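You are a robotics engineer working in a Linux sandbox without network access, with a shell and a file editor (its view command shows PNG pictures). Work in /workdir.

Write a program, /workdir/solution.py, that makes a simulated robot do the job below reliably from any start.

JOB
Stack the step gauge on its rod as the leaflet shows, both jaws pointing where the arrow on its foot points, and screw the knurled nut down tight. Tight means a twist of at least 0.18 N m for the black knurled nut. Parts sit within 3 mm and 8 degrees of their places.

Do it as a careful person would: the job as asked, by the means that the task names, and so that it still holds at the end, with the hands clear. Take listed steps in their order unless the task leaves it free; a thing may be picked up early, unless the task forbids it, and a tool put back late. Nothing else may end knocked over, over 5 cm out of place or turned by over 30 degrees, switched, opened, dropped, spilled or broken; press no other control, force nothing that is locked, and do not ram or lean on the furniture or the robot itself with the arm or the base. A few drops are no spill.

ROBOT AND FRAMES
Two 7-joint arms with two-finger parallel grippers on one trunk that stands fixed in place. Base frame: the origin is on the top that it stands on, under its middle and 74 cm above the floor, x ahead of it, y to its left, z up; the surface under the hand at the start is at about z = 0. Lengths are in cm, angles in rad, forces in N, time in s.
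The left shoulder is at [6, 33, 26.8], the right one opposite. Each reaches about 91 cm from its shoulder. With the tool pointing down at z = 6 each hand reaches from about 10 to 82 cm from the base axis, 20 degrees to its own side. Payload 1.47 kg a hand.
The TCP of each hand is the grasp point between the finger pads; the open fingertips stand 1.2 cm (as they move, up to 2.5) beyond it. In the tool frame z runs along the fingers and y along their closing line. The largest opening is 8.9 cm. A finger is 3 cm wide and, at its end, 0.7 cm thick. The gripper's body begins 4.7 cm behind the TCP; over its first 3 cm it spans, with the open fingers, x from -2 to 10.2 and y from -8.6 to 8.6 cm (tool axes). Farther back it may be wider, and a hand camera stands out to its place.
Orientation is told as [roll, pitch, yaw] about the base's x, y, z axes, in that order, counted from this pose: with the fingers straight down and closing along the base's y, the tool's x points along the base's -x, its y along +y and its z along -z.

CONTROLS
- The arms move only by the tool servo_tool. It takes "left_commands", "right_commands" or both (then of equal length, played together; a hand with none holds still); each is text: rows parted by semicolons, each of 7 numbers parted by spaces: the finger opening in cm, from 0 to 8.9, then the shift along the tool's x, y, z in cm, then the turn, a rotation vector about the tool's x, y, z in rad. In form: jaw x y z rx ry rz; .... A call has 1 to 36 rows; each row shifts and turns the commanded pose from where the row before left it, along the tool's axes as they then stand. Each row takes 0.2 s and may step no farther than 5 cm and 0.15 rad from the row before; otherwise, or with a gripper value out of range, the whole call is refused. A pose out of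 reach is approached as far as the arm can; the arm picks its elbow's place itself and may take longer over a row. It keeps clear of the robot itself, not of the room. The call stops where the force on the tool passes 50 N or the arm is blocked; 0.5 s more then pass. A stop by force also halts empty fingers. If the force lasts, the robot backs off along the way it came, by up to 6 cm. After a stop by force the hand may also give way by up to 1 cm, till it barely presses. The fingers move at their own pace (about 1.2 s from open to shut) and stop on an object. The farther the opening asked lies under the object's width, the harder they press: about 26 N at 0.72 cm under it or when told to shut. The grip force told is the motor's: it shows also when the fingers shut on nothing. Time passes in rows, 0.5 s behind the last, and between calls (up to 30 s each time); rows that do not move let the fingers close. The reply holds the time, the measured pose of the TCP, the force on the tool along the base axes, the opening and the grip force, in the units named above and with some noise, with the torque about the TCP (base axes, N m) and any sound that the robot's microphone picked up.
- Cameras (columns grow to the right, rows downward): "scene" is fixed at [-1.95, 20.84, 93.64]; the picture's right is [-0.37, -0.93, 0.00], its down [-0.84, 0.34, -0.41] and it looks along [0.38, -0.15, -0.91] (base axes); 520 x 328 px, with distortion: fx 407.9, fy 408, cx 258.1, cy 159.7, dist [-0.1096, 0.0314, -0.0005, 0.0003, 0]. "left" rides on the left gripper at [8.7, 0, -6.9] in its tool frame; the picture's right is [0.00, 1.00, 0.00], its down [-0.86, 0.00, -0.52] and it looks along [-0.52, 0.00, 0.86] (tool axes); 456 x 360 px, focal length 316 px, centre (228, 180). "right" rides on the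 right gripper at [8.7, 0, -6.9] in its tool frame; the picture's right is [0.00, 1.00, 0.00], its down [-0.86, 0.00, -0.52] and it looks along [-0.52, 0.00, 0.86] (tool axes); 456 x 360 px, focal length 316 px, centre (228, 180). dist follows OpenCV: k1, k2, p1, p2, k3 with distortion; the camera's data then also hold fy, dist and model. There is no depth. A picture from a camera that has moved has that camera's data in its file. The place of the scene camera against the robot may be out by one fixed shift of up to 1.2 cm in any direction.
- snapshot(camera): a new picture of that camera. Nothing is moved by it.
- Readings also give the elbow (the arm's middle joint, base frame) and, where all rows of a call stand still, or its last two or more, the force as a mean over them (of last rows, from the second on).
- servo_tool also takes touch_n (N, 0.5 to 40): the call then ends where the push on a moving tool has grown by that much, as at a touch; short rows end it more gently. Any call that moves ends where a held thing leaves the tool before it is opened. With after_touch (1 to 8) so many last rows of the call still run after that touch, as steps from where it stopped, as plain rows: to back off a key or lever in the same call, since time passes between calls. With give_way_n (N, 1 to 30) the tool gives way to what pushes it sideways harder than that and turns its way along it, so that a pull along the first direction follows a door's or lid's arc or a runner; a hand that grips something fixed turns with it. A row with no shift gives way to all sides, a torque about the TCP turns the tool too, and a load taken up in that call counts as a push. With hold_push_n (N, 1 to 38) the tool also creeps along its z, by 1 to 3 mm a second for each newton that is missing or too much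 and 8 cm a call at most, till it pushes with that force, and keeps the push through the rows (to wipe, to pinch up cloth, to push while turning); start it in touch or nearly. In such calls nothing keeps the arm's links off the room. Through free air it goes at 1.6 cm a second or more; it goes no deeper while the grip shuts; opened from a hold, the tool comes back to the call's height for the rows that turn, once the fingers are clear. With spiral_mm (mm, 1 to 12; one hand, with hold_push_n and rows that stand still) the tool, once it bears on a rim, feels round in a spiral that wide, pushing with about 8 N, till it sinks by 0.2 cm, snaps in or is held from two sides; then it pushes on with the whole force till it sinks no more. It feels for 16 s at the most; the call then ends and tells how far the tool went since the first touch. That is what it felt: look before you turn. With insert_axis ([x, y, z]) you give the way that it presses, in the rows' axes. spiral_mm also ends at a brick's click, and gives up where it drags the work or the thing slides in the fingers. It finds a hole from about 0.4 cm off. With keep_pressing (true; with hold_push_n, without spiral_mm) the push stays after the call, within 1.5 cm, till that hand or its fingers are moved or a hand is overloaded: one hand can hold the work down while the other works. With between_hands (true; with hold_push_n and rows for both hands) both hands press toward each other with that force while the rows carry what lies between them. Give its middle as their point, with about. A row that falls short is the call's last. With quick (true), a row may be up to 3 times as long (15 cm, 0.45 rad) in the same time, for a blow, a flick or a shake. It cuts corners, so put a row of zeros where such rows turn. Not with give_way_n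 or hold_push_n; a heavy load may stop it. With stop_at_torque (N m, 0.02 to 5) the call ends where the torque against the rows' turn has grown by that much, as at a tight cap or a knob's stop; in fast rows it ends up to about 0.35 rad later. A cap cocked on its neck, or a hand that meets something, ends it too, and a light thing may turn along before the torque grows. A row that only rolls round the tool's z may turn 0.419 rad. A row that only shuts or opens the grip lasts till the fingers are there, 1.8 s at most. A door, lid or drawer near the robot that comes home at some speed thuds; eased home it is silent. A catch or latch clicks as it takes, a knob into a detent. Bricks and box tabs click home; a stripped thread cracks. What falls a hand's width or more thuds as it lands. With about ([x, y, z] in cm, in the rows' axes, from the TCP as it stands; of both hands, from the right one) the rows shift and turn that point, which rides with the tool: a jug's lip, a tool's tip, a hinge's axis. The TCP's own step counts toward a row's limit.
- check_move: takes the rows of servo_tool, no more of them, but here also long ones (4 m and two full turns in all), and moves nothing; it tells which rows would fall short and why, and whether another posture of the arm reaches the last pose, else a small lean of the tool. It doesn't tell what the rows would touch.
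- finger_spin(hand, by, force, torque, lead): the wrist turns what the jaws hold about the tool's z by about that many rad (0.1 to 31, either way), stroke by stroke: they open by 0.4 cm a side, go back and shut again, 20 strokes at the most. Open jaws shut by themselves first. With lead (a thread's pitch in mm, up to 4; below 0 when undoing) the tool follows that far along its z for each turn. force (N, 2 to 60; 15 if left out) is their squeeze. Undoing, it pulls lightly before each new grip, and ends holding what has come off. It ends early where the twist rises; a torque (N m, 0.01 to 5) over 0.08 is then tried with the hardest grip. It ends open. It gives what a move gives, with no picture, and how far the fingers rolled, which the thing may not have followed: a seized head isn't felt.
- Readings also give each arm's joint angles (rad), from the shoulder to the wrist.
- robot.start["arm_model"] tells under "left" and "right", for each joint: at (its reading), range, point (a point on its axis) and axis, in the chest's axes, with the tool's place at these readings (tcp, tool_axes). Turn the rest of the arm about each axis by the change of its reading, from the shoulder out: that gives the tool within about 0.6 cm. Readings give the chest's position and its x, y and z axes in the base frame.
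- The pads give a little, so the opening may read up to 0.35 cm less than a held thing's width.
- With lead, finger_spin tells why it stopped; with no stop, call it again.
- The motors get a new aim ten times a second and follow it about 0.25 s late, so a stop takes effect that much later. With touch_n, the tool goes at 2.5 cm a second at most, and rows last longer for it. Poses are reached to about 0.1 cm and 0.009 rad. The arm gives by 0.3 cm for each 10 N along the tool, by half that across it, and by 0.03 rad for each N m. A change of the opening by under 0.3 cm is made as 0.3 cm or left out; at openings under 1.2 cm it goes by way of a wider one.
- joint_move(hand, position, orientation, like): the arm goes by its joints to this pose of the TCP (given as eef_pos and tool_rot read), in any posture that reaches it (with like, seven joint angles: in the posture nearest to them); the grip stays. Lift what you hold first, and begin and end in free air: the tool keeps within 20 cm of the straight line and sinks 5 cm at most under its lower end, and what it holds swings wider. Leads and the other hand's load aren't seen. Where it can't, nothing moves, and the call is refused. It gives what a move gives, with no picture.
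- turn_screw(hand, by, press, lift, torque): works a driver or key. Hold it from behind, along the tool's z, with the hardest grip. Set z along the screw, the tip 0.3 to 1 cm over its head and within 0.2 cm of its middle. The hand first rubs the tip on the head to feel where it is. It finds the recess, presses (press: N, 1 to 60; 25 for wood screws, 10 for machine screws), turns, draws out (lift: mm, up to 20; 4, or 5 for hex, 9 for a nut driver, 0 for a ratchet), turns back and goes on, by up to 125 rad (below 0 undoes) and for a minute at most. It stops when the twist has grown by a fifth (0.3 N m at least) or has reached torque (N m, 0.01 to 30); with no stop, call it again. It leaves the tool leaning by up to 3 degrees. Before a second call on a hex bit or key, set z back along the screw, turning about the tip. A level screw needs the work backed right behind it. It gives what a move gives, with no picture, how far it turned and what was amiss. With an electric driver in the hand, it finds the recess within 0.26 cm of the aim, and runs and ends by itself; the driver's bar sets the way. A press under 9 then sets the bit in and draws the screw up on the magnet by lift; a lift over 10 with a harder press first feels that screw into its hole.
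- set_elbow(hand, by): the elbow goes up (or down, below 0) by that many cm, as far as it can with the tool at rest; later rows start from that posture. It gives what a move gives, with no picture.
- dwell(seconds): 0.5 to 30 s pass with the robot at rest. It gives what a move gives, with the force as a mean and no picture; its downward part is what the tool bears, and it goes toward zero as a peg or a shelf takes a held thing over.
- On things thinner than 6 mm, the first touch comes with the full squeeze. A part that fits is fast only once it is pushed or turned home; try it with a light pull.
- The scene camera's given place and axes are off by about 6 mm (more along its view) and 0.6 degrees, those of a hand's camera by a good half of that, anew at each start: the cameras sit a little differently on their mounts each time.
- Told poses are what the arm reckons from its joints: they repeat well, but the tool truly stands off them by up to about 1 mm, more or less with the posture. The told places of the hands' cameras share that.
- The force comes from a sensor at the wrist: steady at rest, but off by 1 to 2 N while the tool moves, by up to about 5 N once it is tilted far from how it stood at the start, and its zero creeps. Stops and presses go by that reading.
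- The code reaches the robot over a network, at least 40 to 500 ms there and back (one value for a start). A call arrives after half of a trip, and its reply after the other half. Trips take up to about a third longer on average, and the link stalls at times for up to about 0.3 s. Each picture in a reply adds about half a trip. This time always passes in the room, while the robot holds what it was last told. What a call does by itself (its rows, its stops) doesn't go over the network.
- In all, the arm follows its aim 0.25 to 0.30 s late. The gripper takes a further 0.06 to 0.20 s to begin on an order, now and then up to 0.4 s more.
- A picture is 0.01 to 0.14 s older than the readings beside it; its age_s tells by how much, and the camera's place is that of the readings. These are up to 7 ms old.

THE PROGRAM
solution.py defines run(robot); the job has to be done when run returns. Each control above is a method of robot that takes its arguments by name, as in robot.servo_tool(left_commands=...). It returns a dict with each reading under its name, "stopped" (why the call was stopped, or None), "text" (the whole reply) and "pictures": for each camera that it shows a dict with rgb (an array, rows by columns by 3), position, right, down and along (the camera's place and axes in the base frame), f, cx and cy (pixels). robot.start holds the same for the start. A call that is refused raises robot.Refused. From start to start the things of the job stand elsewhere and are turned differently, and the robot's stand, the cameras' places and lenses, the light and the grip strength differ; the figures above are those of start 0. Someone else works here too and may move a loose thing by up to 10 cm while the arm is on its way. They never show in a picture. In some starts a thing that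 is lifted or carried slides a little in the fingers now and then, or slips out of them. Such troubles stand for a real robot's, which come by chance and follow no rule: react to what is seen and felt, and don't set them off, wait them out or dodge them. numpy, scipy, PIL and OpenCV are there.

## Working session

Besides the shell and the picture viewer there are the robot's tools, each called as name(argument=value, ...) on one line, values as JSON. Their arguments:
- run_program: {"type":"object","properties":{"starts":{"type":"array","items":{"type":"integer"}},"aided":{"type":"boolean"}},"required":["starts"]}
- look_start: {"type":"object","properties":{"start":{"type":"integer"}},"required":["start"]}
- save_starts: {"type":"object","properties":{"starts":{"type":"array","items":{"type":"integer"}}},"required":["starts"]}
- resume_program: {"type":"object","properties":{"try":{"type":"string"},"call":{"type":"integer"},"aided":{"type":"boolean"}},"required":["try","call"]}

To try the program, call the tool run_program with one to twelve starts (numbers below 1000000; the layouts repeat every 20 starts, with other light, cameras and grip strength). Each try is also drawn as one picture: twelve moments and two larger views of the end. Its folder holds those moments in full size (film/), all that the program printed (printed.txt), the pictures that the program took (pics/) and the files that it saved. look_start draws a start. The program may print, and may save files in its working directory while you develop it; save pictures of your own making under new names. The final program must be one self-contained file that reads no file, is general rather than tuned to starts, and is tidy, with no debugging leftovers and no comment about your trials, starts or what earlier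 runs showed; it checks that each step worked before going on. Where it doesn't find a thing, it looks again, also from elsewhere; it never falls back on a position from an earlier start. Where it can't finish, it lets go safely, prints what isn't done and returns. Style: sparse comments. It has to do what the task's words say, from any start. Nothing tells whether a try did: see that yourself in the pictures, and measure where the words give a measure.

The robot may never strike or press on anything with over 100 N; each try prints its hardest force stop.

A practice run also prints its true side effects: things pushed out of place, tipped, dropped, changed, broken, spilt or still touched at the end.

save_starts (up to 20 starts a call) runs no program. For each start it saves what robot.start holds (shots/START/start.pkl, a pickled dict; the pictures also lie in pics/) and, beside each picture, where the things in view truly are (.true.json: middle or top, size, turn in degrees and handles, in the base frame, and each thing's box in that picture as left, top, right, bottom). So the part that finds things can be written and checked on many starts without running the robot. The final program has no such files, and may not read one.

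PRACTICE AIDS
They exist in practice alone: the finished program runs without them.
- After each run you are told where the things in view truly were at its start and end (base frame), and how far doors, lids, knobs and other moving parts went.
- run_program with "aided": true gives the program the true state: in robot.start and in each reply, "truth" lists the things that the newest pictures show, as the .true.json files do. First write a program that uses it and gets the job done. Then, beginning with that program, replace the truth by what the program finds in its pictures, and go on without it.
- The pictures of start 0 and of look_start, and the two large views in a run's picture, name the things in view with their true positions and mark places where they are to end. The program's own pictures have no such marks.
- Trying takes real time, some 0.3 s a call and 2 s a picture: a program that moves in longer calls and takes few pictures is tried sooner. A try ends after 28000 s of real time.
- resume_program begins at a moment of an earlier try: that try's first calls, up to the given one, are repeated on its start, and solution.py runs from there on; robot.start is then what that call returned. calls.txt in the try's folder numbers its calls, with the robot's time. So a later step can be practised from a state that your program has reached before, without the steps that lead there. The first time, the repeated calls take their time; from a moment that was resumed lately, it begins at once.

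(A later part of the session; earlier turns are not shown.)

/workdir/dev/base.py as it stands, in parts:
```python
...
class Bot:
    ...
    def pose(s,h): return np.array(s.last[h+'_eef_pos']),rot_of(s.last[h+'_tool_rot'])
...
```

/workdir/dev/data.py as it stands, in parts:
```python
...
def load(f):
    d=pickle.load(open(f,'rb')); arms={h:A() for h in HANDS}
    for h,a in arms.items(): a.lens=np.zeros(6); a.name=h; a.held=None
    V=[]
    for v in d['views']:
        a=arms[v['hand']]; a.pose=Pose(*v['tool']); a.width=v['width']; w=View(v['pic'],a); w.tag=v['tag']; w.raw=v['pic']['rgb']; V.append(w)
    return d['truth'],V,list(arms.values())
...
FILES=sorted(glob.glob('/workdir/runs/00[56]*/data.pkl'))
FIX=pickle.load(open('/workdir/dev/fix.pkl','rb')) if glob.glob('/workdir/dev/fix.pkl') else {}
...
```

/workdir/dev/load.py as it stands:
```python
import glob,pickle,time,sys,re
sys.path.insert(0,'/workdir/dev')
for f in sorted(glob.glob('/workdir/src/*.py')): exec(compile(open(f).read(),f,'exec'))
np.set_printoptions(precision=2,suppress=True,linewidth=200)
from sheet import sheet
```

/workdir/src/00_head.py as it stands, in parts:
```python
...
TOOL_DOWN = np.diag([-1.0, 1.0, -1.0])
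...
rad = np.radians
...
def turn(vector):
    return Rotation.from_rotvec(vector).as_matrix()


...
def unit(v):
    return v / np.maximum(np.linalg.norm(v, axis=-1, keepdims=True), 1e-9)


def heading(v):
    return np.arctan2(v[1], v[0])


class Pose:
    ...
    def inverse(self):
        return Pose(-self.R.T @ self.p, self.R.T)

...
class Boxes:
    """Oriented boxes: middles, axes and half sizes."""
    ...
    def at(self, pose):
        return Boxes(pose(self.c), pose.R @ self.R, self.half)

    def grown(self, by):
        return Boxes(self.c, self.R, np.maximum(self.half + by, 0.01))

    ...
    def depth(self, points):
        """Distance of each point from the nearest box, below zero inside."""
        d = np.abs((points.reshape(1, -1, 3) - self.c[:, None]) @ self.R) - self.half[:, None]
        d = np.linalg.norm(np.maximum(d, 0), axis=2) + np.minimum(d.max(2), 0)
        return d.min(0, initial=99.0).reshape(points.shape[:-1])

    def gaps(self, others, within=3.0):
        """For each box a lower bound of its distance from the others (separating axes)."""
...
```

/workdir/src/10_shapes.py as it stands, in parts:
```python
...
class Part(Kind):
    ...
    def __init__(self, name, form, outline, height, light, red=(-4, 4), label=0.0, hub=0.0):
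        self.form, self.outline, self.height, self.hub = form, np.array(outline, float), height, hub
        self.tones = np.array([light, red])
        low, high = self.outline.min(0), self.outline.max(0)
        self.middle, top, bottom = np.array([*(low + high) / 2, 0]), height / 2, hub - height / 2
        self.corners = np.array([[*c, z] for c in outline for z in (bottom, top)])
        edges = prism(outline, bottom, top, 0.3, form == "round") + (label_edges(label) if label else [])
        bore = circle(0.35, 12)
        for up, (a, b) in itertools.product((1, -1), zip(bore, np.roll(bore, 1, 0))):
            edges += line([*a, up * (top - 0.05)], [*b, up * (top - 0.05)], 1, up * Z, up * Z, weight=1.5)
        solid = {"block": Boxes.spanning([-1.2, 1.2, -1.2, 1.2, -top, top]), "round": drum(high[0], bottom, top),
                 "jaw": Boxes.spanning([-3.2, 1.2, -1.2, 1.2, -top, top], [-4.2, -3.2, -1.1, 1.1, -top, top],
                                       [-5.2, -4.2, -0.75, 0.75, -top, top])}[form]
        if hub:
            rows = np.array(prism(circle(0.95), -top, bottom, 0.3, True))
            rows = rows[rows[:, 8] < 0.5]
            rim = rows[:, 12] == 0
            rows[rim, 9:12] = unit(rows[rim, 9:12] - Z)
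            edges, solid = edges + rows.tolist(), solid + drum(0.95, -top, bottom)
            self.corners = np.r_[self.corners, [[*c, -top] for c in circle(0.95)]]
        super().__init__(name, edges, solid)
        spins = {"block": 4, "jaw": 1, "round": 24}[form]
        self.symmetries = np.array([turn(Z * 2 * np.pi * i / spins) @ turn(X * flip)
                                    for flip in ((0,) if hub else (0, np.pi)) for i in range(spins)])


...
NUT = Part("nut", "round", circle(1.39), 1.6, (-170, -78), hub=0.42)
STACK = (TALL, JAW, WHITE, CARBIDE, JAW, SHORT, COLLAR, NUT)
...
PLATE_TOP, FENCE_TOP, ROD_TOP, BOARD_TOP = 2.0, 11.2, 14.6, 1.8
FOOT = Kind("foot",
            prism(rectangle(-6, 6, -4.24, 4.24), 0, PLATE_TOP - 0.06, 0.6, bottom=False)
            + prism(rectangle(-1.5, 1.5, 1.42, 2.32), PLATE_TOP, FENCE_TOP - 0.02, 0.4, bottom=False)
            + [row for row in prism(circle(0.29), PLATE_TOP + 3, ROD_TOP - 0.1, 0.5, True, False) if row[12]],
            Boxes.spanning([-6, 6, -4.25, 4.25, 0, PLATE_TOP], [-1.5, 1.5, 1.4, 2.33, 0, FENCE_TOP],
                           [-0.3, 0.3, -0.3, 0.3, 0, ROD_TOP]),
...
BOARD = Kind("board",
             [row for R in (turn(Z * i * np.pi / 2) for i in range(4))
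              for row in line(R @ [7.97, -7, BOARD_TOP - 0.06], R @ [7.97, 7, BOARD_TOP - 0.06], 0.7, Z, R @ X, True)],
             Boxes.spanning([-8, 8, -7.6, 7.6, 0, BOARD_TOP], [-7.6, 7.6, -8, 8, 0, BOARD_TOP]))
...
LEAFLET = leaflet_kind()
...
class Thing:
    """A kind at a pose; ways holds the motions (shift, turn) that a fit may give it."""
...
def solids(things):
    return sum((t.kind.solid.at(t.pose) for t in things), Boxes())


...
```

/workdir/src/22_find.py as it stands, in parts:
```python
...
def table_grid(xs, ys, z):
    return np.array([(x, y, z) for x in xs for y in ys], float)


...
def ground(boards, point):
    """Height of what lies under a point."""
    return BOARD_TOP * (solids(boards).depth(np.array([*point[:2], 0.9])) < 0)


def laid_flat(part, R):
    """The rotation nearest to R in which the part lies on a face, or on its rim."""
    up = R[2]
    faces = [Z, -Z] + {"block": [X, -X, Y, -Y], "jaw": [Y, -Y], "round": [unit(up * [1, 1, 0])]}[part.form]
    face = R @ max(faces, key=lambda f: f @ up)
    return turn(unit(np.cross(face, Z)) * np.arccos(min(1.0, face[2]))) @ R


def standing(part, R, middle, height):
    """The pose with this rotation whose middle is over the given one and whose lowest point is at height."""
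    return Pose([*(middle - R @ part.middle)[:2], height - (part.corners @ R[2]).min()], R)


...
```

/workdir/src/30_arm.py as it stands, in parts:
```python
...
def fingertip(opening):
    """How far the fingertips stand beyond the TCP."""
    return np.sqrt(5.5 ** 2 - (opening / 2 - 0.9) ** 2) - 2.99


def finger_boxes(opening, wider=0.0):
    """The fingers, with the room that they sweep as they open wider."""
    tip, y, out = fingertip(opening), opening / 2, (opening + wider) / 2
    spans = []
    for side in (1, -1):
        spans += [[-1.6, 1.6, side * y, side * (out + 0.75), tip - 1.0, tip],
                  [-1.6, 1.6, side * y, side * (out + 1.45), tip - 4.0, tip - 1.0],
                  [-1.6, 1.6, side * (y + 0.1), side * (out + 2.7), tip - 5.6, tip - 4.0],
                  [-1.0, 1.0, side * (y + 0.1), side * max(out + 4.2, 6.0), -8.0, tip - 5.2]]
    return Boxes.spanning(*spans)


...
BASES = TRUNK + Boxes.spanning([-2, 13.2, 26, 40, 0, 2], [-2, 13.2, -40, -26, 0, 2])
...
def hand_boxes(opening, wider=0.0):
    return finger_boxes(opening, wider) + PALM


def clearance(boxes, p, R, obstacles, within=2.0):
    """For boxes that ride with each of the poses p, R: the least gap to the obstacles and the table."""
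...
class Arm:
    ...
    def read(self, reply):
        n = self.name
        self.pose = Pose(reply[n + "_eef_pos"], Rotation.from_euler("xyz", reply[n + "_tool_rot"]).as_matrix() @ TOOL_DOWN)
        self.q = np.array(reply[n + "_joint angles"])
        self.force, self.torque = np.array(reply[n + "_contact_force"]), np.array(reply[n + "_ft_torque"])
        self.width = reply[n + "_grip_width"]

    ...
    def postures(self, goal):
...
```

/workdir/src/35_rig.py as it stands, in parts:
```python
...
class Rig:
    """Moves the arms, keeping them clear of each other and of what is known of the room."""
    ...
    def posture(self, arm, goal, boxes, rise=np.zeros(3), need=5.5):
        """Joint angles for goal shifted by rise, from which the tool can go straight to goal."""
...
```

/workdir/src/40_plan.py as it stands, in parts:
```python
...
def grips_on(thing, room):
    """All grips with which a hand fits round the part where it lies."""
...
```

```bash
cd /workdir && cat dev/collect.py dev/data.py dev/t_fix.py dev/t_parts.py dev/exp1.py dev/sheet.py; ls runs; ls v | head -50; ls /tmp/*.pkl; ls runs/005_start101
```

```text
import pickle,time
class View:
    def __init__(s,pic,arm): s.d=dict(pic=pic,hand=arm.name,tool=(arm.pose.p,arm.pose.R),width=arm.width)
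def run(robot):
    robot=Spy(robot); print=_log
    T=robot.start['truth']; get=lambda n:[t for t in T if n in t['name']][0]
    P=lambda t:Pose(t['centre'],turn(Z*rad(t['yaw'])))
    room=Boxes.spanning([-6,6,-4.25,4.25,-7.3,-5.3],[-1.5,1.5,-.3,2.4,-7,7.3]).at(P(get('foot')))
    room+=Boxes.spanning(*[[-22,22,-9.7+z*.6-1,10,z-13.3,z-13.3+3] for z in range(0,27,3)]).at(P(get('leaflet')))
    for n in('grey step','beige'): room+=Boxes.spanning([-8,8,-8,8,-1,4]).at(P(get(n)))
    rig=Rig(robot,lambda:room); log=[]
    def look(tag,*a):
        t=time.process_time(); v=rig.look(*a)
        print(tag,v and v.d['hand'],'%.1f'%(time.process_time()-t))
        if v: log.append(dict(tag=tag,**v.d))
    for arm in rig.arms: rig.slide(arm,Pose([*arm.pose.p[:2],38],arm.pose.R),3)
    for arm in rig.arms[::-1]: look('over',[arm],np.array([34,arm.side*16,0]),0,rad(78),52)
    foot=get('foot')
    for arm,n in zip(rig.arms,('grey step','beige')):
        c=np.array(get(n)['centre']); az=heading(c-arm.points[0])
        for k in (-.8,.8,2.35,-2.35): look('side',[arm],c,az+arm.side*k,rad(66),34)
        for k in (-.8,.8): look('foot',[arm],np.array(foot['centre'])+Z,rad(foot['yaw']+90)+k,rad(52),24)
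        for i,t in enumerate(T):
            if any(w in t['name'] for w in (('block',) if arm.side>0 else ('jaw','collar','nut'))):
                c=np.array(t['centre']); az=heading(c-arm.points[0])+arm.side*1.57
                for k in ((-.8,.8) if t['tilt'] not in(0,180) else (np.random.uniform(-2,2),)): look('part%d'%i,[arm,rig.other(arm)],c,az+k,rad(60),17)
    pickle.dump(dict(truth=T,views=log,start={k:v for k,v in robot.start.items() if k!='pictures'}),open('data.pkl','wb'))
exec(open('/workdir/dev/load.py').read())
class A: pass
def load(f):
    d=pickle.load(open(f,'rb')); arms={h:A() for h in HANDS}
    for h,a in arms.items(): a.lens=np.zeros(6); a.name=h; a.held=None
    V=[]
    for v in d['views']:
        a=arms[v['hand']]; a.pose=Pose(*v['tool']); a.width=v['width']; w=View(v['pic'],a); w.tag=v['tag']; w.raw=v['pic']['rgb']; V.append(w)
    return d['truth'],V,list(arms.values())
def draw(view,things,cover=Boxes(),sc=2,crop=None,r=30):
    im=cv2.resize(view.raw[:,:,::-1],None,fx=sc,fy=sc,interpolation=cv2.INTER_CUBIC)
    for t in things:
        for u in view.visible(t,cover)[1]: cv2.circle(im,tuple(np.round((u+.5)*sc-.5).astype(int)),1,(0,0,255),-1)
    if crop is not None:
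        u=(view.project(crop)+.5)*sc; im=cv2.getRectSubPix(im,(2*r*sc,2*r*sc),(float(u[0]),float(u[1])))
    return im[::-1,::-1].copy()
FILES=sorted(glob.glob('/workdir/runs/00[56]*/data.pkl'))
FIX=pickle.load(open('/workdir/dev/fix.pkl','rb')) if glob.glob('/workdir/dev/fix.pkl') else {}
def scene(f):
    T,V,arms=load(f)
    for a,l in zip(arms,FIX[f]['lens']): a.lens=l
    K={k.name:k for k in (FOOT,BOARD,LEAFLET)}
    return T,V,[Thing(K[n],Pose(p,R)) for n,p,R in FIX[f]['things']]
def kind_of(t):
    for w,k in (('tall',TALL),('white',WHITE),('short',SHORT),('carbide',CARBIDE),('jaw',JAW),('collar',COLLAR),('nut',NUT)):
        if w in t['name']: return k
exec(open('/workdir/dev/data.py').read())
out={}
for f in FILES:
    t0=time.time(); T,V,arms=load(f); t1=time.time(); over=[v for v in V if v.tag=='over']
    foot=find_fixture(FOOT,over,np.arange(14,46),np.arange(-24,25),rad(np.arange(0,360,6)))
    leaf=find_fixture(LEAFLET,over,np.arange(32,58),np.arange(-28,29),rad(np.arange(-110,-69,2)))
    boards=find_boards(over,[foot,leaf])
    t2=time.time()
    th=[foot]+boards[:2]
    s='%s %.1f %.1f'%(f[-12:-9],t1-t0,t2-t1)+' scores '+str([round(float(t.score),1) for t in [foot,leaf]+boards])
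    fit(th,[v for v in V if v.tag in('over','side','foot')],(10,8,6,4,3,2,2),lenses=arms)
    for t in th+[leaf]:
        p=t.pose([0,9.65,0]) if t.kind is LEAFLET else t.pose.p
        g=min([g for g in T if t.kind.name in g['name']],key=lambda g:np.linalg.norm(p[:2]-g['centre'][:2])); m=90 if t.kind is BOARD else 360
        s+=' | %s %.1f'%(p[:2]-g['centre'][:2],(np.degrees(heading(t.pose.R[:,0]))-g['yaw']+m/2)%m-m/2)
    print(s,*[a.lens[:3] for a in arms])
    out[f]=dict(things=[(t.kind.name,t.pose.p,t.pose.R) for t in th+[leaf]],lens=[a.lens for a in arms])
pickle.dump(out,open('/workdir/dev/fix.pkl','wb'))
exec(open('/workdir/dev/data.py').read())
for f in FILES[int(sys.argv[1])::2]:
    T,V,th=scene(f); W=[v for v in V if v.tag in('over','side')]
    t0=time.time(); P=find_parts(STACK,W,th); dt=time.time()-t0
    print(f[-12:-9],'found',len(P),'%.1fs'%dt)
    for p in P:
        c=[(i,t) for i,t in enumerate(T) if kind_of(t) is p.kind]
        if not c: print(f[-12:-9],p.kind.name[:8],'no truth',p.middle,'%.1f'%p.score); continue
        i,t=min(c,key=lambda c:np.linalg.norm(p.middle-c[1]['centre']))
        tt=t['tilt'] if p.kind is NUT else min(t['tilt'],180-t['tilt'])
        C=[v for v in V if v.tag=='part%d'%i]; oth=th+[q for q in P if q is not p]; spot=np.r_[p.middle[:2],1.8]
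        o=read_spot(spot,[JAW] if p.kind is JAW else set(STACK)-{JAW},best_views(C+W,spot,oth),oth); q=o[p.kind]; riv=sorted([g for g in o.values() if g is not q],key=lambda g:-g.score)[:1]
        bad=lambda p:np.linalg.norm(p.middle-t['centre'])>.3 or abs(np.degrees(p.tilt)-tt)>8
        print(f[-12:-9],'%-8s'%p.kind.name[:8],'t%3d'%tt,'%3d'%np.degrees(p.tilt),p.middle-t['centre'],'%.1f'%p.score,'BAD'*int(bad(p)),'|','%3d'%np.degrees(q.tilt),'F'*(q.ways is FREE),q.middle-t['centre'],'%.1f %.2f'%(q.score,q.share),'BAD'*int(bad(q)),*['%s %.1f'%(g.kind.name[:8],g.score)+' CLOSE'*int(g.score>q.score-1.5) for g in riv])
def run(robot):
    robot=Spy(robot); rig=Rig(robot,lambda:Boxes.spanning([12,70,-24,48,0,15],[46,80,-14,50,0,27])); arm=rig.arms[1]
    for a in rig.arms: rig.slide(a,Pose([*a.pose.p[:2],38],a.pose.R),3)
    rig.park(rig.arms[0]); rig.grip(arm,2.4)
    for th,roll in ((0,0),(15,0),(30,0),(45,0),(60,0),(-15,0),(-30,0),(0,20),(0,40)):
        R=turn(Z*np.pi/2*(1 if th<0 else -1))@TOOL_DOWN@turn(Y*rad(th))@turn(X*rad(roll))
        R=turn(Z*np.pi)@R if th else R
        for yaw in (0,np.pi,1.57,-1.57):
            g=Pose([36,-50,7],turn(Z*yaw)@R); q=rig.posture(arm,g,arm.boxes())
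            if q is not None and clearance(arm.boxes(),g.p,g.R,rig.obstacles())[0]>1: break
        rig.follow(arm,g,q)
        low=7-clearance(arm.boxes(),g.p,g.R,Boxes(),9)[0]
        rig.slide(arm,Pose([36,-50,low+.5],g.R),1.0,touch_n=3)
        rig.slide(arm,Pose([36,-50,low-.7],g.R),.04,touch_n=2)
        f0=arm.force; r=rig.call('dwell',seconds=.5)
        print(th,roll,'model gap at touch %.2f'%clearance(arm.boxes(),arm.pose.p,arm.pose.R,Boxes(),9)[0],'z %.2f'%arm.pose.p[2],f0,arm.force,arm.torque,arm.width)
        rig.slide(arm,g)
import sys,pickle,cv2,numpy as np
def sheet(ims,cols,out,scale=1.0):
    ims=[cv2.resize(i,None,fx=scale,fy=scale,interpolation=cv2.INTER_CUBIC) for i in ims]
    h=max(i.shape[0] for i in ims); w=max(i.shape[1] for i in ims)
    ims=[cv2.copyMakeBorder(i,0,h-i.shape[0],0,w-i.shape[1],0) for i in ims]
    while len(ims)%cols: ims.append(ims[0]*0)
    cv2.imwrite(out,np.vstack([np.hstack(ims[i:i+cols]) for i in range(0,len(ims),cols)]))
002_start0
003_start20
004_start40
005_start101
005_start102
006_start103
006_start104
006_start105
006_start106
006_start107
006_start108
006_start109
006_start110
006_start111
006_start112
006_start114
006_start118
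007_start0
008_start0
a.png
b.png
scenes0.png
scenes1.png
scenes2.png
scenes3.png
/tmp/d.pkl
/tmp/parts0.pkl
/tmp/parts1.pkl
calls.txt
data.pkl
film
film.png
pics
printed.txt
solution.py
```

View /workdir/start0/pics/000_scene.png

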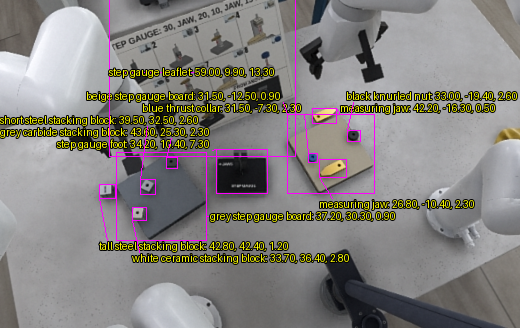

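View /workdir/start0/pics/000_right.png

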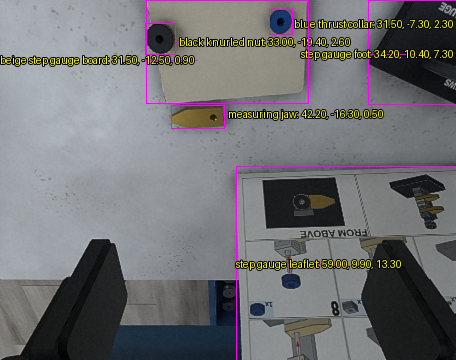

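```bash
cd /workdir && export OMP_NUM_THREADS=1 OPENBLAS_NUM_THREADS=1; python3 - <<'E'
import json,glob
for s in range(20):
    f=glob.glob(f'shots/{s}/*scene*.true.json')+glob.glob(f'shots/{s}/pics/*scene*.true.json')
    if not f: print(s,'none',glob.glob(f'shots/{s}/*')); continue
    T=json.load(open(f[0]))
    if isinstance(T,dict): T=T.get('things',T)
    print(s,' | '.join('%s %s t%d'%(t['name'].split()[0][:5] if 'jaw' not in t['name'] else 'jaw',','.join('%.0f'%v for v in t['centre'][:2])+',%.1f'%t['centre'][2],t.get('tilt',-1)) for t in T if 'leaflet' not in t['name'] and 'board' not in t['name']))
E
```

```text
0 step 34,10,7.3 t0 | tall 43,42,1.2 t90 | jaw 42,-16,0.5 t180 | white 34,36,2.8 t0 | grey 44,25,2.3 t0 | jaw 27,-10,2.3 t0 | short 40,32,2.6 t0 | blue 32,-7,2.3 t0 | black 33,-19,2.6 t0
1 step 27,11,7.3 t0 | tall 28,31,3.3 t0 | jaw 35,-5,2.3 t0 | white 25,38,1.2 t90 | grey 32,26,2.3 t0 | jaw 27,-1,2.3 t0 | short 24,24,2.6 t0 | blue 22,-16,1.2 t59 | black 17,-6,1.4 t90
2 step 34,1,7.3 t0 | tall 41,29,3.3 t0 | jaw 38,-11,2.3 t0 | white 45,17,1.2 t90 | grey 25,14,1.3 t58 | jaw 28,-11,2.3 t0 | short 35,29,2.5 t0 | blue 35,-24,2.3 t0 | black 23,-20,1.4 t90
3 step 34,-1,7.3 t0 | tall 43,16,1.2 t90 | jaw 42,-30,1.3 t59 | white 23,18,2.8 t0 | grey 34,33,0.5 t180 | jaw 31,-15,2.3 t0 | short 32,21,2.6 t0 | blue 25,-19,2.3 t0 | black 33,-22,2.6 t0
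4 step 24,9,7.3 t0 | tall 29,41,1.2 t90 | jaw 34,-1,2.3 t0 | white 27,19,2.8 t5 | grey 31,18,0.5 t180 | jaw 40,-17,1.8 t25 | short 24,32,2.5 t0 | blue 21,-2,1.1 t90 | black 28,-15,2.6 t0
5 step 26,4,7.3 t0 | tall 27,26,3.3 t0 | jaw 34,-27,2.3 t0 | white 26,31,2.8 t0 | grey 34,28,2.3 t0 | jaw 29,-12,2.3 t0 | short 39,32,2.6 t0 | blue 25,-22,1.1 t90 | black 41,-25,2.6 t0
6 step 32,7,7.3 t0 | tall 31,23,3.3 t0 | jaw 38,-8,2.3 t0 | white 19,36,1.2 t90 | grey 30,29,2.3 t0 | jaw 47,-8,0.5 t180 | short 37,29,2.6 t0 | blue 44,-18,2.3 t0 | black 28,-20,2.6 t10
7 step 21,3,7.3 t0 | tall 29,30,3.3 t0 | jaw 36,-22,1.5 t46 | white 20,30,2.8 t0 | grey 27,16,1.2 t90 | jaw 24,-24,0.5 t0 | short 38,28,0.8 t180 | blue 27,-14,2.3 t0 | black 33,-11,2.6 t0
8 step 29,2,7.3 t0 | tall 30,28,3.3 t0 | jaw 30,-24,2.3 t0 | white 21,18,1.9 t46 | grey 32,34,2.3 t0 | jaw 20,-19,1.9 t26 | short 40,24,1.2 t90 | blue 29,-14,2.3 t0 | black 19,-25,1.3 t52
9 step 30,9,7.3 t0 | tall 40,30,1.2 t90 | jaw 40,-16,2.3 t0 | white 26,21,2.8 t0 | grey 33,26,2.3 t0 | jaw 36,-9,2.3 t0 | short 36,19,2.6 t0 | blue 24,-10,1.1 t90 | black 28,-1,1.4 t90
10 step 35,10,7.3 t0 | tall 33,33,3.3 t0 | jaw 42,-14,1.8 t30 | white 24,39,1.2 t90 | grey 20,30,1.2 t90 | jaw 31,-8,2.3 t0 | short 40,33,1.2 t90 | blue 30,-21,2.3 t0 | black 23,-20,1.4 t90
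11 step 25,3,7.3 t0 | tall 17,30,1.2 t90 | jaw 32,-14,2.3 t0 | white 34,38,1.2 t90 | grey 34,30,2.3 t0 | jaw 22,-19,2.3 t0 | short 24,25,2.5 t0 | blue 32,-21,2.3 t0 | black 22,-29,1.2 t40
12 step 27,-7,7.3 t0 | tall 20,16,3.3 t0 | jaw 33,-17,2.3 t0 | white 31,4,1.0 t180 | grey 35,9,1.3 t53 | jaw 25,-25,2.3 t0 | short 35,20,1.2 t90 | blue 31,-34,1.1 t90 | black 36,-23,2.6 t0
13 step 34,-2,7.3 t0 | tall 36,11,3.3 t0 | jaw 44,-13,2.0 t28 | white 26,25,2.8 t0 | grey 26,11,2.3 t0 | jaw 31,-16,2.3 t0 | short 37,17,2.6 t0 | blue 36,-27,2.3 t0 | black 40,-20,2.6 t0
14 step 24,-12,7.3 t0 | tall 29,12,3.3 t0 | jaw 32,-24,2.1 t30 | white 21,-4,1.2 t90 | grey 24,8,2.3 t0 | jaw 19,-26,2.3 t0 | short 15,0,1.2 t90 | blue 23,-36,2.3 t0 | black 18,-37,2.6 t0 | lot 78,-32,14.8 t-1
15 step 30,-0,7.3 t0 | tall 42,25,1.2 t90 | jaw 40,-22,2.3 t0 | white 23,23,2.8 t0 | grey 38,12,1.2 t90 | jaw 32,-14,2.3 t0 | short 33,21,2.6 t0 | blue 39,-28,2.3 t0 | black 28,-31,0.8 t0
16 step 28,-9,7.3 t0 | tall 26,15,3.3 t0 | jaw 38,-25,2.3 t0 | white 26,24,2.8 t0 | grey 36,20,2.3 t0 | jaw 24,-32,2.3 t0 | short 39,12,1.2 t90 | blue 42,-35,0.5 t180 | black 32,-24,2.6 t0
17 step 35,1,7.3 t0 | tall 31,17,3.3 t0 | jaw 41,-13,2.3 t0 | white 38,28,1.2 t90 | grey 24,15,2.3 t0 | jaw 29,-12,2.3 t0 | short 27,31,1.2 t90 | blue 31,-26,2.3 t0 | black 24,-20,1.4 t90
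18 step 29,10,7.3 t0 | tall 37,18,1.2 t90 | jaw 40,-12,2.3 t0 | white 28,19,1.2 t90 | grey 44,27,1.2 t90 | jaw 33,-4,2.3 t0 | short 36,40,1.2 t90 | blue 37,-25,0.5 t180 | black 34,-20,2.6 t0 | lot 88,-12,14.8 t-1
19 step 36,-6,7.3 t0 | tall 34,19,3.3 t0 | jaw 38,-24,2.3 t0 | white 39,15,2.8 t0 | grey 24,9,0.5 t0 | jaw 32,-18,2.3 t0 | short 41,7,0.8 t0 | blue 40,-30,2.3 t0 | black 26,-27,2.6 t0
```

```bash
cd /workdir && export OMP_NUM_THREADS=1 OPENBLAS_NUM_THREADS=1; cat > dev/t_one.py <<'E'
exec(open('/workdir/dev/data.py').read())
PP={**pickle.load(open('/workdir/dev/parts0.pkl','rb')),**pickle.load(open('/workdir/dev/parts1.pkl','rb'))}
K={k.name:k for k in (FOOT,BOARD,LEAFLET)}
def world(n):
    f=[f for f in FILES if f[-12:-9]==str(n)][0]
    return f,[Thing(K[n],Pose(p,R)) for n,p,R in FIX[f]['things']],[Thing(STACK[i],Pose(p,R)) for i,p,R,_ in PP[f]]
E
python3 - <<'E'
exec(open('/workdir/dev/t_one.py').read())
for n,kind in ((109,COLLAR),(109,NUT),(112,COLLAR),(110,NUT),(107,JAW),(106,JAW),(101,COLLAR),(105,COLLAR),(104,COLLAR),(102,NUT)):
    f,th,loose=world(n)
    for t in loose:
        if t.kind is not kind: continue
        b=th[2].pose.inverse()
        g=grips_on(t,solids(th))
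        print(n,kind.name,'in board',b(t.middle),'axis',b.R@t.pose.R[:,2],'x',b.R@t.pose.R[:,0],'gaps',[round(solids([t]).gaps(solids([o])).min(),2) for o in th],len(g.p),np.unique(g.width))
E
```

```text
109 collar in board [0.32 8.47 1.09] axis [-0.02 -1.    0.  ] x [ 1.   -0.02 -0.09] gaps [np.float64(3.0), np.float64(3.0), np.float64(-0.05), np.float64(3.0)] 0 []
109 nut in board [9.83 6.07 1.39] axis [ 1.   -0.08  0.  ] x [ 0.08  0.99 -0.06] gaps [np.float64(3.0), np.float64(3.0), np.float64(0.95), np.float64(3.0)] 85 [2.78]
112 collar in board [-1.9  -8.5   1.08] axis [-0.03 -1.   -0.  ] x [ 0.99 -0.02  0.11] gaps [np.float64(3.0), np.float64(3.0), np.float64(-0.03), np.float64(3.0)] 0 []
110 nut in board [-9.19  6.65  1.38] axis [ 0.97  0.24 -0.  ] x [-0.23  0.97  0.09] gaps [np.float64(3.0), np.float64(3.0), np.float64(0.09), np.float64(3.0)] 0 []
107 jaw in board [-3.31 -9.26  0.5 ] axis [ 0. -0.  1.] x [-1.   -0.01  0.  ] gaps [np.float64(3.0), np.float64(3.0), np.float64(0.05), np.float64(3.0)] 4 [6.4]
107 jaw in board [ 9.   -8.21  1.37] axis [ 0.7  -0.01  0.71] x [-0.26  0.93  0.27] gaps [np.float64(3.0), np.float64(3.0), np.float64(-0.1), np.float64(3.0)] 0 []
106 jaw in board [  4.02 -10.99   0.5 ] axis [-0.  0.  1.] x [-1.    0.08 -0.  ] gaps [np.float64(3.0), np.float64(3.0), np.float64(1.54), np.float64(2.93)] 0 []
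106 jaw in board [ 3.75 -2.07  2.3 ] axis [-0.  0. -1.] x [ 0.54  0.84 -0.  ] gaps [np.float64(3.0), np.float64(3.0), np.float64(0.0), np.float64(3.0)] 130 [2.4 6.4]
101 collar in board [-8.86  2.11  1.22] axis [-0.86  0.02  0.52] x [ 0.1  -0.98  0.19] gaps [np.float64(3.0), np.float64(3.0), np.float64(-0.07), np.float64(3.0)] 13 [2.18]
105 collar in board [-5.67  9.36  1.09] axis [-0.11  0.99  0.  ] x [-0.99 -0.11 -0.09] gaps [np.float64(3.0), np.float64(3.0), np.float64(0.75), np.float64(3.0)] 26 [2.18]
104 collar in board [-9.44  6.91  1.08] axis [ 0.89 -0.46 -0.  ] x [0.46 0.88 0.14] gaps [np.float64(3.0), np.float64(3.0), np.float64(0.49), np.float64(3.0)] 16 [2.18]
102 nut in board [-7.88  9.93  1.27] axis [-0.11  0.99 -0.05] x [-0.99 -0.11  0.04] gaps [np.float64(3.0), np.float64(3.0), np.float64(1.11), np.float64(3.0)] 120 [2.78]
```

```bash
cd /workdir && cat > src/40_plan.py <<'E'


# Choosing grips. A grip is the pose of the tool in the part's frame.

LEAST_GAP = 0.14
RELEASE = 0.8
PICK_RISE = 6.0
ROD_RISE = 2.5


def pitch(R):
    """The lean of the tool about its closing line, above zero with the camera on the upper side."""
    return np.arctan2(R[..., 2, 0], -R[..., 2, 2])


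def lean_cost(lean):
    return np.where(lean > 0, 0.6, 1.6) * lean ** 2


def pinches(part, up):
    """Ways to close on a part: line, width, and the middle and half sides of the patch that the pads may bear on."""
    top, zero = part.height / 2, np.zeros(3)
    if part.form == "block":
        return [(X, 2.4, zero, top * Z, 1.2 * Y), (Y, 2.4, zero, top * Z, 1.2 * X),
                (Z, part.height, zero, 1.2 * X, 1.2 * Y)]
    if part.form == "jaw":
        return [(Y, 2.4, -X, top * Z, 2.2 * X), (X, 6.4, -2 * X, top * Z, 0.6 * Y), (Z, 1.0, -1.6 * X, Y, 2.8 * X)]
    level = turn(Z * (heading(up) + np.pi / 2))
    return [(level @ turn(Z * a) @ X, 2 * part.outline[0, 0], part.hub / 2 * Z, (top - part.hub / 2) * Z, zero)
            for a in np.arange(8) * np.pi / 8] + [(Z, part.height, zero, 0.65 * level @ Y, 0.65 * level @ X)]


def closing_lines(line, up, askew):
    """The pinch's own line; or level ones near it, to which the closing fingers turn the part."""
    if abs(line @ up) > (0.8 if askew else 0.6):
        return []
    level = unit(line - up * (line @ up))
    lines = [turn(up * a) @ level for a in rad([0, 7, -7, 14, -14])] if askew else [line]
    return lines + [-y for y in lines]


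def crowding(span, p, R, room, least=LEAST_GAP):
    """Cost of the hand's nearness to things at these poses, infinite where it does not fit."""
    cost = np.full(len(p), np.inf)
    for w in np.unique(span):
        i = np.flatnonzero(span == w)
        i = i[clearance(hand_boxes(w, RELEASE), p[i], R[i], room, 0.2) > least]
        cost[i] = 3 * (0.7 - clearance(hand_boxes(w, RELEASE + 0.3), p[i] + 0.55 * Z, R[i], room, 0.7))
    return cost


class Grips:
    """Many grips on one part: tool poses, the part's width in them, the span that it needs before, and costs."""

    def __init__(self, part, p, R, width, span, cost):
        self.part = part
        self.p, self.R, self.width, self.span, self.cost = map(np.array, (p, R, width, span, cost))

    def __getitem__(self, i):
        return Grips(self.part, self.p[i], self.R[i], self.width[i], self.span[i], self.cost[i])


def grips_on(thing, room, step, askew):
    """All grips with which a hand fits round the part where it lies."""
    part, up = thing.kind, thing.pose.R[2]
    floor, rows = (part.corners @ up).min(), []
    grid = np.array(list(itertools.product(np.linspace(-0.9, 0.9, 10), np.linspace(-0.92, 0.92, 8))))
    sideways, heights = np.array(list(itertools.product(np.arange(-3.3, 3.31, step), (0.2, 0.4, 0.7, 1, 1.4, 1.8, 2.3)))).T
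    for line, width, middle, u, v in pinches(part, up):
        area = 4 * np.linalg.norm(u) * (np.linalg.norm(v) or 0.8)
        patches = middle + grid @ [u, v] + np.array([line, -line])[:, None] * width / 2
        for y in closing_lines(line, up, askew):
            span = round(max(width, np.ptp(patches @ y)), 1) if askew else width
            rising = unit(up - y * (y @ up))
            bulge = np.zeros(3) if v.any() else 0.3 * np.cross(y, Z)
            for z in turn(rad(np.arange(0, 360, 10))[:, None] * y) @ (up if askew else unit(u)):
                x = np.cross(y, z)
                lean = np.arctan2(x @ up, -z @ up)
                if not (abs(lean) < rad(25) if askew else rad(-36) < lean < rad(66)):
                    continue
                tip = middle + sideways[:, None] * np.cross(y, rising)
                wanted = floor + heights + 1.55 * abs(x @ up) + width / 2 * abs(y @ up)
                tip = tip + ((wanted - tip @ up) / (rising @ up))[:, None] * rising
                across, along = ((patches @ axis)[:, None] - (tip @ axis)[:, None] for axis in (x, z))
                inside = (np.abs(across) < 1.45 - abs(bulge @ x)) & (along < -0.1 - abs(bulge @ z)) & (along > -3.6)
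                hold = area * inside.mean(2).min(0)
                bearing = inside[0] @ (patches.mean(0)) / np.maximum(inside[0].sum(1), 1)[:, None]
                cost = 1.5 / np.maximum(hold, 0.1) + 0.3 * np.linalg.norm(bearing - 0.85 * part.middle, axis=1)
                cost += 0.15 * np.abs((middle - tip) @ x) + lean_cost(lean) + 4 * abs(y @ up)
                cost += 5 * np.linalg.norm(np.cross(y, line)) + 1.5 * (width > 5)
                rows += [(tip[i] - fingertip(width) * z, np.c_[x, y, z], width, span, cost[i])
                         for i in np.flatnonzero(hold > 0.55)]
    if not rows:
        return None
    grips = Grips(part, *zip(*rows))
    grips.cost += crowding(grips.span, thing.pose(grips.p), thing.pose.R @ grips.R, room)
    return grips[np.isfinite(grips.cost)]


def mountings(grips, seat, room, least):
    """Cost, grip and tool pose for each way to bring the part to its seat on the rod."""
    part = grips.part
    turns = seat.R @ part.symmetries[::2 if part.form == "round" else 1]
    i, k = np.mgrid[:len(grips.p), :len(turns)].reshape(2, -1)
    p, R = seat.p + (turns[k] @ grips.p[i, :, None])[..., 0], turns[k] @ grips.R[i]
    cost = grips.cost[i] + pitch(R) ** 2
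    usable = (np.abs(R[:, 2, 1]) < 0.05) & (np.abs(pitch(R)) < rad(38)) & (grips.width[i] < 3)
    if part is NUT:
        usable &= (np.abs(pitch(R)) < 0.08) & (np.linalg.norm(grips.p[i, :2], axis=1) < 0.45 - 2 * least)
    best = np.flatnonzero(usable)[np.argsort(cost[usable])][:8000]
    cost = cost[best] + crowding(grips.width[i[best]], p[best], R[best], room, least)
    return [(c, i[j], Pose(p[j], R[j])) for c, j in zip(cost, best) if np.isfinite(c)]


def layings(grips, loosely=False):
    """Cost, grip, tool pose and lie for each way to set the part down at the origin.

    The lie is 0 for upright, 1 for on its side and 2 for upside down. Set down aslant, a part tips onto its face."""
    part, options = grips.part, []
    for lean, width in itertools.product(rad(np.arange(-30, 61, 10)), np.unique(grips.width)):
        R, i = TOOL_DOWN @ turn(lean * Y), np.flatnonzero(grips.width == width)
        lying = R @ np.swapaxes(grips.R[i], 1, 2)
        up = lying[:, 2]
        tilt = np.arccos(np.clip(up[:, 2] if part.hub else np.abs(up[:, 2]), -1, 1))
        lie = np.where(tilt < part.topple, 0, np.maximum(1, np.round(tilt / (np.pi / 2))))
        flank = {"block": np.abs(up[:, :2]).max(1), "jaw": np.abs(up[:, 1]), "round": np.sin(tilt)}[part.form]
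        slant = np.where(lie == 1, np.arccos(np.minimum(flank, 1)), np.abs(tilt - lie * np.pi / 2))
        p = (lying @ (grips.p[i] - part.middle)[..., None])[..., 0]
        p[:, 2] -= (up @ (part.corners - part.middle).T).min(1)
        drop = np.maximum(0.2 + 20 - clearance(hand_boxes(width, RELEASE), 20 * Z, R, Boxes(), 30)[0] - p[:, 2], 0)
        cost = grips.cost[i] + lean_cost(lean) + np.where(lie == 0, 3, 9) * slant + 4 * drop
        usable = loosely | np.where(lie == 0, drop < 0.9, (drop < 0.2) & (slant < 0.1))
        options += [(cost[j], i[j], Pose(p[j] + drop[j] * Z, R), lie[j]) for j in np.flatnonzero(usable)]
    return options


def free_spots(near, arm, things, count=3):
    """Roomy places on the table or on a board for setting a part down."""
    grid = table_grid(np.arange(18, 56, 1.5), np.arange(-54, 55, 1.5), 0)
    boards = solids([t for t in things if t.kind is BOARD])
    on_board = boards.grown([-3.5, -3.5, 0]).depth(grid + Z) < 0
    low = solids([t for t in things if isinstance(t.kind, Part)]).depth(grid + Z)
    high = (solids([t for t in things if t.kind in (FOOT, LEAFLET)]) + BASES).depth(grid + Z)
    free = np.minimum(np.minimum(low, 0.7 * high), np.where(on_board, 9, boards.depth(grid + Z) + 1))
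    reach = np.linalg.norm(grid[:, :2] - arm.points[0, :2], axis=1)
    merit = np.minimum(free, 8) - 0.05 * np.linalg.norm(grid - near, axis=1) - 0.3 * np.abs(reach - np.clip(reach, 30, 48))
    for _ in range(count):
        best = merit.argmax()
        yield grid[best] + BOARD_TOP * on_board[best] * Z
        merit[np.linalg.norm(grid - grid[best], axis=1) < 12] = -np.inf


def rise_of(tool):
    """The way up from a grip, in the plane of the pads."""
    return PICK_RISE * unit(Z - tool.R[:, 1] * tool.R[2, 1])


def way_out_gap(boxes, tool, room):
    p = tool.p + np.linspace(0, 1, 9)[:, None] * rise_of(tool)
    return clearance(boxes, p, [tool.R] * len(p), room, 1.0).min()


class Target:
    """A tool pose for picking or placing, with the way up from it and the joint angles up there."""

    def __init__(self, arm, tool, rise, q, mounts=False):
        self.arm, self.tool, self.rise, self.q, self.mounts = arm, tool, rise, q, mounts


class Planner:
    """Finds grips and places for one part among the other things; seat is its place on the rod."""

    def __init__(self, rig, part, others, seat, worst_lie=2):
        self.rig, self.part, self.others, self.seat, self.worst_lie = rig, part, others, seat, worst_lie
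        self.room, self.postures, self.spots = solids(others) + BASES, {}, {}

    def target(self, arm, tool, boxes, rise, need, mounts=False):
        key = (arm, need, *np.round(tool.R.ravel() * 4), *np.round(tool.p / 5))
        if self.postures.get(key, True) is not None:
            self.postures[key] = self.rig.posture(arm, tool, boxes, rise, need)
        return None if self.postures[key] is None else Target(arm, tool, rise, self.postures[key], mounts)

    def options(self, grips, arms, least, loosely=False):
        """Grips with a use for them, the best first: onto the rod, else to a free place and nearer to upright."""
        uses = [(cost + 3 + 6 * lie + 20 * (lie > self.worst_lie), i, tool, False)
                for cost, i, tool, lie in layings(grips, loosely)]
        uses += [] if loosely else [(*m, True) for m in mountings(grips, self.seat, self.room, least)]
        hands = [(0.7 * rank + extra, arm, need) for rank, arm in enumerate(arms) for extra, need in ((0, 5.5), (2.5, 2.0))]
        for k in np.argsort(np.array([u[0] for u in uses])[:, None] + [h[0] for h in hands], axis=None):
            yield *uses[k // len(hands)][1:], *hands[k % len(hands)][1:]

    def place(self, grip, tool, mounts, arm, need, near):
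        boxes = hand_boxes(grip.width, RELEASE) + self.part.solid.at(Pose(grip.p, grip.R).inverse())
        if mounts:
            return self.target(arm, tool, boxes, Z * (ROD_TOP + ROD_RISE + self.part.height / 2 - self.seat.p[2]), need, True)
        if arm not in self.spots:
            self.spots[arm] = list(free_spots(near.p, arm, self.others))
        yaws = heading(near.R[:, 1]) - np.pi / 2 + rad([0, 30, -30, 60, -60, 90, -90, 120, -120, 150, -150, 180])
        tools = [Pose(spot, turn(Z * yaw)) @ tool for spot in self.spots[arm] for yaw in yaws]
        gaps = clearance(boxes, [t.p + 0.8 * Z for t in tools], [t.R for t in tools], self.room)
        targets = (self.target(arm, t, boxes, PICK_RISE * Z, need) for t, gap in zip(tools, gaps) if gap > 0.7)
        return next(filter(None, targets), None)

    def picks(self, thing):
        """Grips that the robot can reach and use, each with its target."""
        arms = sorted(self.rig.arms, key=lambda arm: arm.side * (self.seat.p[1] - thing.pose.p[1]))
        offered = set()
        for step, askew in ((0.3, False), (0.1, False), (0.1, True)):
            grips = grips_on(thing, self.room, step, askew)
            for i, tool, mounts, arm, need in self.options(grips, arms, LEAST_GAP, askew) if grips else ():
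                grip = grips[i]
                pick = thing.pose @ Pose(grip.p, grip.R)
                key = (arm, *np.round(pick.R.ravel() * 2))
                if key in offered:
                    continue
                target = self.target(arm, pick, hand_boxes(grip.span, 1.5), rise_of(pick), need)
                if (target and way_out_gap(hand_boxes(grip.span, RELEASE), pick, self.room) > LEAST_GAP
                        and self.place(grip, tool, mounts, arm, need, pick)):
                    offered.add(key)
                    yield grip, target

    def places(self, arm):
        """Targets for the part as it sits in the hand."""
        grip = arm.grasp.inverse()
        grips = Grips(self.part, [grip.p], [grip.R], [arm.span], [arm.span], [0.0])
        for loosely in (False, True):
            for _, tool, mounts, _, need in self.options(grips, [arm], 0.02, loosely):
                target = self.place(grips[0], tool, mounts, arm, need, arm.pose)
                if target:
                    yield target
E
python3 - <<'E'
import re
p='/workdir/src/10_shapes.py'; s=open(p).read()
s=s.replace("""        self.tones = np.array([light, red])
""","""        self.tones = np.array([light, red])
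        self.topple = rad(22) if hub else np.arctan2(2.3, height) - rad(24)
""")
s=s.replace("""    light and red are the ranges of its colour against the table.\"\"\"""","""    light and red are the ranges of its colour against the table; tilted by less than topple, it falls back upright.\"\"\"""")
open(p,'w').write(s)
p='/workdir/src/30_arm.py'; s=open(p).read()
s=s.replace("""        spans += [[-1.6, 1.6, side * y, side * (out + 0.75), tip - 1.0, tip],
                  [-1.6, 1.6, side * y, side * (out + 1.45), tip - 4.0, tip - 1.0],""","""        spans += [[-1.55, 1.55, side * y, side * (out + 0.75), tip - 1.0, tip],
                  [-1.55, 1.55, side * y, side * (out + 1.45), tip - 4.0, tip - 1.0],""")
open(p,'w').write(s)
E
cat > dev/t_plan.py <<'E'
exec(open('/workdir/dev/t_one.py').read())
class R_: pass
for f in FILES[int(sys.argv[1])::2]:
    r=R_(); r.start=pickle.load(open(f,'rb'))['start']
    _,th,loose=world(f[-12:-9]); placed=[]; z=2; line=''
    for kind in STACK:
        t=[t for t in loose if t.kind is kind][0]; loose.remove(t)
        seat=th[0].pose@Pose([0,0,z+kind.height/2]); z+=kind.height; worst=2; s=''; t0=time.time()
        for step in range(4):
            oth=th+loose+placed; rig=Rig(r,lambda:solids(oth))
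            pl=Planner(rig,kind,oth,seat,worst); m=next(pl.picks(t),None)
            if m is None: s+=' NONE'; break
            grip,a=m; arm=a.arm; g=Pose(grip.p,grip.R).inverse(); arm.grasp=g; arm.span=float(grip.width); arm.pose=a.tool
            b=next(pl.places(arm),None)
            if b is None: s+=' NOPLACE'; break
            P=b.tool@g
            s+=' | t%d %s w%.1f/%.1f %d>%d '%(np.degrees(t.tilt),arm.name[0],grip.width,grip.span,round(np.degrees(pitch(a.tool.R))),round(np.degrees(pitch(b.tool.R))))+('M' if b.mounts else '%s t%d dz%.1f'%(P.p[:2].round(),np.degrees(Thing(kind,P).tilt),P(kind.corners)[:,2].min()-ground(th[1:3],P.p)))
            if b.mounts: break
            t=Thing(kind,standing(kind,laid_flat(kind,P.R),P(kind.middle),ground(th[1:3],P(kind.middle)))); worst=round(t.tilt/(np.pi/2))-1
        if step or 'M' not in s or time.time()-t0>6 or ' t0 ' not in s: print(f[-12:-9],'%-7s'%kind.name[:7],s,'%.0fs'%(time.time()-t0),flush=True)
        placed.append(Thing(kind,seat))
E
export OMP_NUM_THREADS=1 OPENBLAS_NUM_THREADS=1; (timeout 560 python3 dev/t_plan.py 0 > /tmp/p0.txt 2>&1 &  timeout 560 python3 dev/t_plan.py 1 > /tmp/p1.txt 2>&1; wait); cat /tmp/p0.txt /tmp/p1.txt
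```

```text
101 20 mm c  | t89 r w2.4/2.4 60>-30 M 1s
101 collar   | t58 r w2.2/2.2 11>60 [ 27. -10.] t9 dz0.1 | t0 r w2.2/2.2 0>0 M 1s
101 nut      | t90 r w2.8/2.8 40>40 [22. -6.] t89 dz0.0 | t89 r w2.8/2.8 0>0 [22. -6.] t90 dz0.0 | t90 r w2.8/2.8 0>0 [22. -6.] t90 dz-0.0 | t90 r w2.8/2.8 0>0 [22. -6.] t90 dz-0.0 2s
103 30 mm s  | t89 r w2.4/2.4 60>-30 M 0s
103 jaw      | t59 r w6.4/6.4 49>0 [ 47. -35.] t9 dz0.0 | t0 r w2.4/2.4 0>0 M 0s
105 collar   | t89 l w2.2/2.2 0>60 [ 18. -14.] t30 dz0.0 | t0 l w2.2/2.2 0>0 M 2s
107 jaw      | t0 l w6.4/6.4 10>10 [33. 42.] t0 dz0.0 | t0 l w2.4/2.4 0>0 M 0s
107 10 mm c  | t89 l w2.4/2.4 30>-30 [34. 42.] t29 dz0.0 | t0 l w2.4/2.4 0>0 M 0s
107 jaw      | t44 r w2.4/4.0 0>30 [ 41. -22.] t30 dz-0.0 | t0 r w2.4/2.4 0>0 M 1s
109 30 mm s  | t89 l w2.4/2.4 -30>60 [44. 39.] t0 dz0.0 | t0 l w2.4/2.4 20>20 M 1s
109 collar   | t89 r w2.2/2.2 0>60 [ 28. -10.] t29 dz0.0 | t0 r w2.2/2.2 0>0 M 1s
109 nut      | t89 r w2.8/2.8 0>0 [30. -9.] t90 dz-0.0 | t90 r w2.8/2.8 -10>60 [30. -9.] t20 dz-0.0 | t0 r w2.8/2.8 0>0 M 1s
111 30 mm s  | t89 l w2.4/2.4 60>-30 M 1s
111 20 mm c  | t88 l w2.4/2.4 59>-30 M 0s
111 nut      | t40 r w2.8/2.8 29>60 [ 36. -33.] t9 dz-0.0 | t0 r w2.8/2.8 0>0 M 1s
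114 jaw      | t0 l w2.4/2.4 10>10 [36. 23.] t0 dz0.0 | t0 l w2.4/2.4 0>0 M 2s
114 20 mm c  | t89 l w2.4/2.4 60>-30 M 0s
114 jaw      | t31 r w2.4/2.4 31>0 [ 36. -43.] t0 dz-0.0 | t0 r w2.4/2.4 10>10 M 1s
114 15 mm s  | t89 l w2.4/2.4 50>-10 [20.  4.] t30 dz0.0 | t0 l w2.4/2.4 0>0 M 2s
114 nut      | t0 r w2.8/2.8 30>30 [ 34. -44.] t0 dz0.0 | t0 r w2.8/2.8 0>0 M 26s
102 20 mm c  | t89 r w2.4/2.4 60>-30 M 0s
102 10 mm c  | t58 l w2.4/2.4 48>-10 M 0s
102 nut      | t92 l w2.8/2.8 -13>60 [ 18. -14.] t19 dz0.0 | t0 l w2.8/2.8 0>0 M 1s
104 30 mm s  | t89 l w2.4/2.4 -30>60 [33. 46.] t0 dz-0.0 | t0 l w2.4/2.4 20>20 M 6s
104 20 mm c  | t4 l w2.4/2.4 20>20 M 1s
104 jaw      | t25 r w2.4/2.4 4>-20 M 0s
104 collar   | t89 r w2.2/2.2 0>60 [33. -7.] t29 dz0.0 | t0 r w2.2/2.2 0>0 M 1s
106 jaw      NONE 2s
106 20 mm c  | t89 l w2.4/2.4 60>-30 M 0s
106 nut      | t11 l w2.8/2.8 12>0 M 1s
108 jaw      | t27 l w2.4/2.4 8>-20 M 0s
108 20 mm c  | t47 r w2.4/2.4 28>60 [18. 12.] t10 dz-0.0 | t0 r w2.4/2.4 20>20 M 4s
108 jaw      | t2 r w2.4/2.4 0>0 M 0s
108 15 mm s  | t89 l w2.4/2.4 60>-30 M 0s
108 nut      | t53 r w2.8/2.8 27>60 [ 36. -36.] t19 dz0.0 | t0 r w2.8/2.8 0>0 M 6s
110 20 mm c  | t89 l w2.4/2.4 60>-30 M 0s
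110 10 mm c  | t89 l w2.4/2.4 60>0 [34. 44.] t30 dz0.0 | t0 l w2.4/2.4 0>0 M 1s
110 jaw      | t28 r w2.4/2.4 14>-10 [ 33. -10.] t0 dz0.0 | t0 r w2.4/2.4 0>0 M 0s
110 15 mm s  | t89 l w2.4/2.4 60>-30 M 0s
110 nut      | t90 l w2.8/2.8 0>0 [18. -9.] t90 dz0.0 | t90 r w2.8/2.8 -10>60 [20. -4.] t20 dz-0.0 | t0 r w2.8/2.8 0>0 M 1s
112 10 mm c  | t54 l w2.4/2.4 54>0 M 0s
112 15 mm s  | t89 l w2.4/2.4 60>-30 M 0s
112 collar   | t89 l w2.2/2.2 10>60 [30. 14.] t39 dz-0.0 | t0 l w2.2/2.2 0>0 M 1s
118 30 mm s  | t89 l w2.4/2.4 50>-30 [36. 30.] t10 dz-0.0 | t0 l w2.4/2.4 20>20 M 1s
118 20 mm c  | t89 l w2.4/2.4 60>-30 M 0s
118 10 mm c  | t89 l w2.4/2.4 10>60 [36. 28.] t39 dz-0.0 | t0 l w2.4/2.4 0>0 M 0s
118 15 mm s  | t89 l w2.4/2.4 60>-30 M 0s
```

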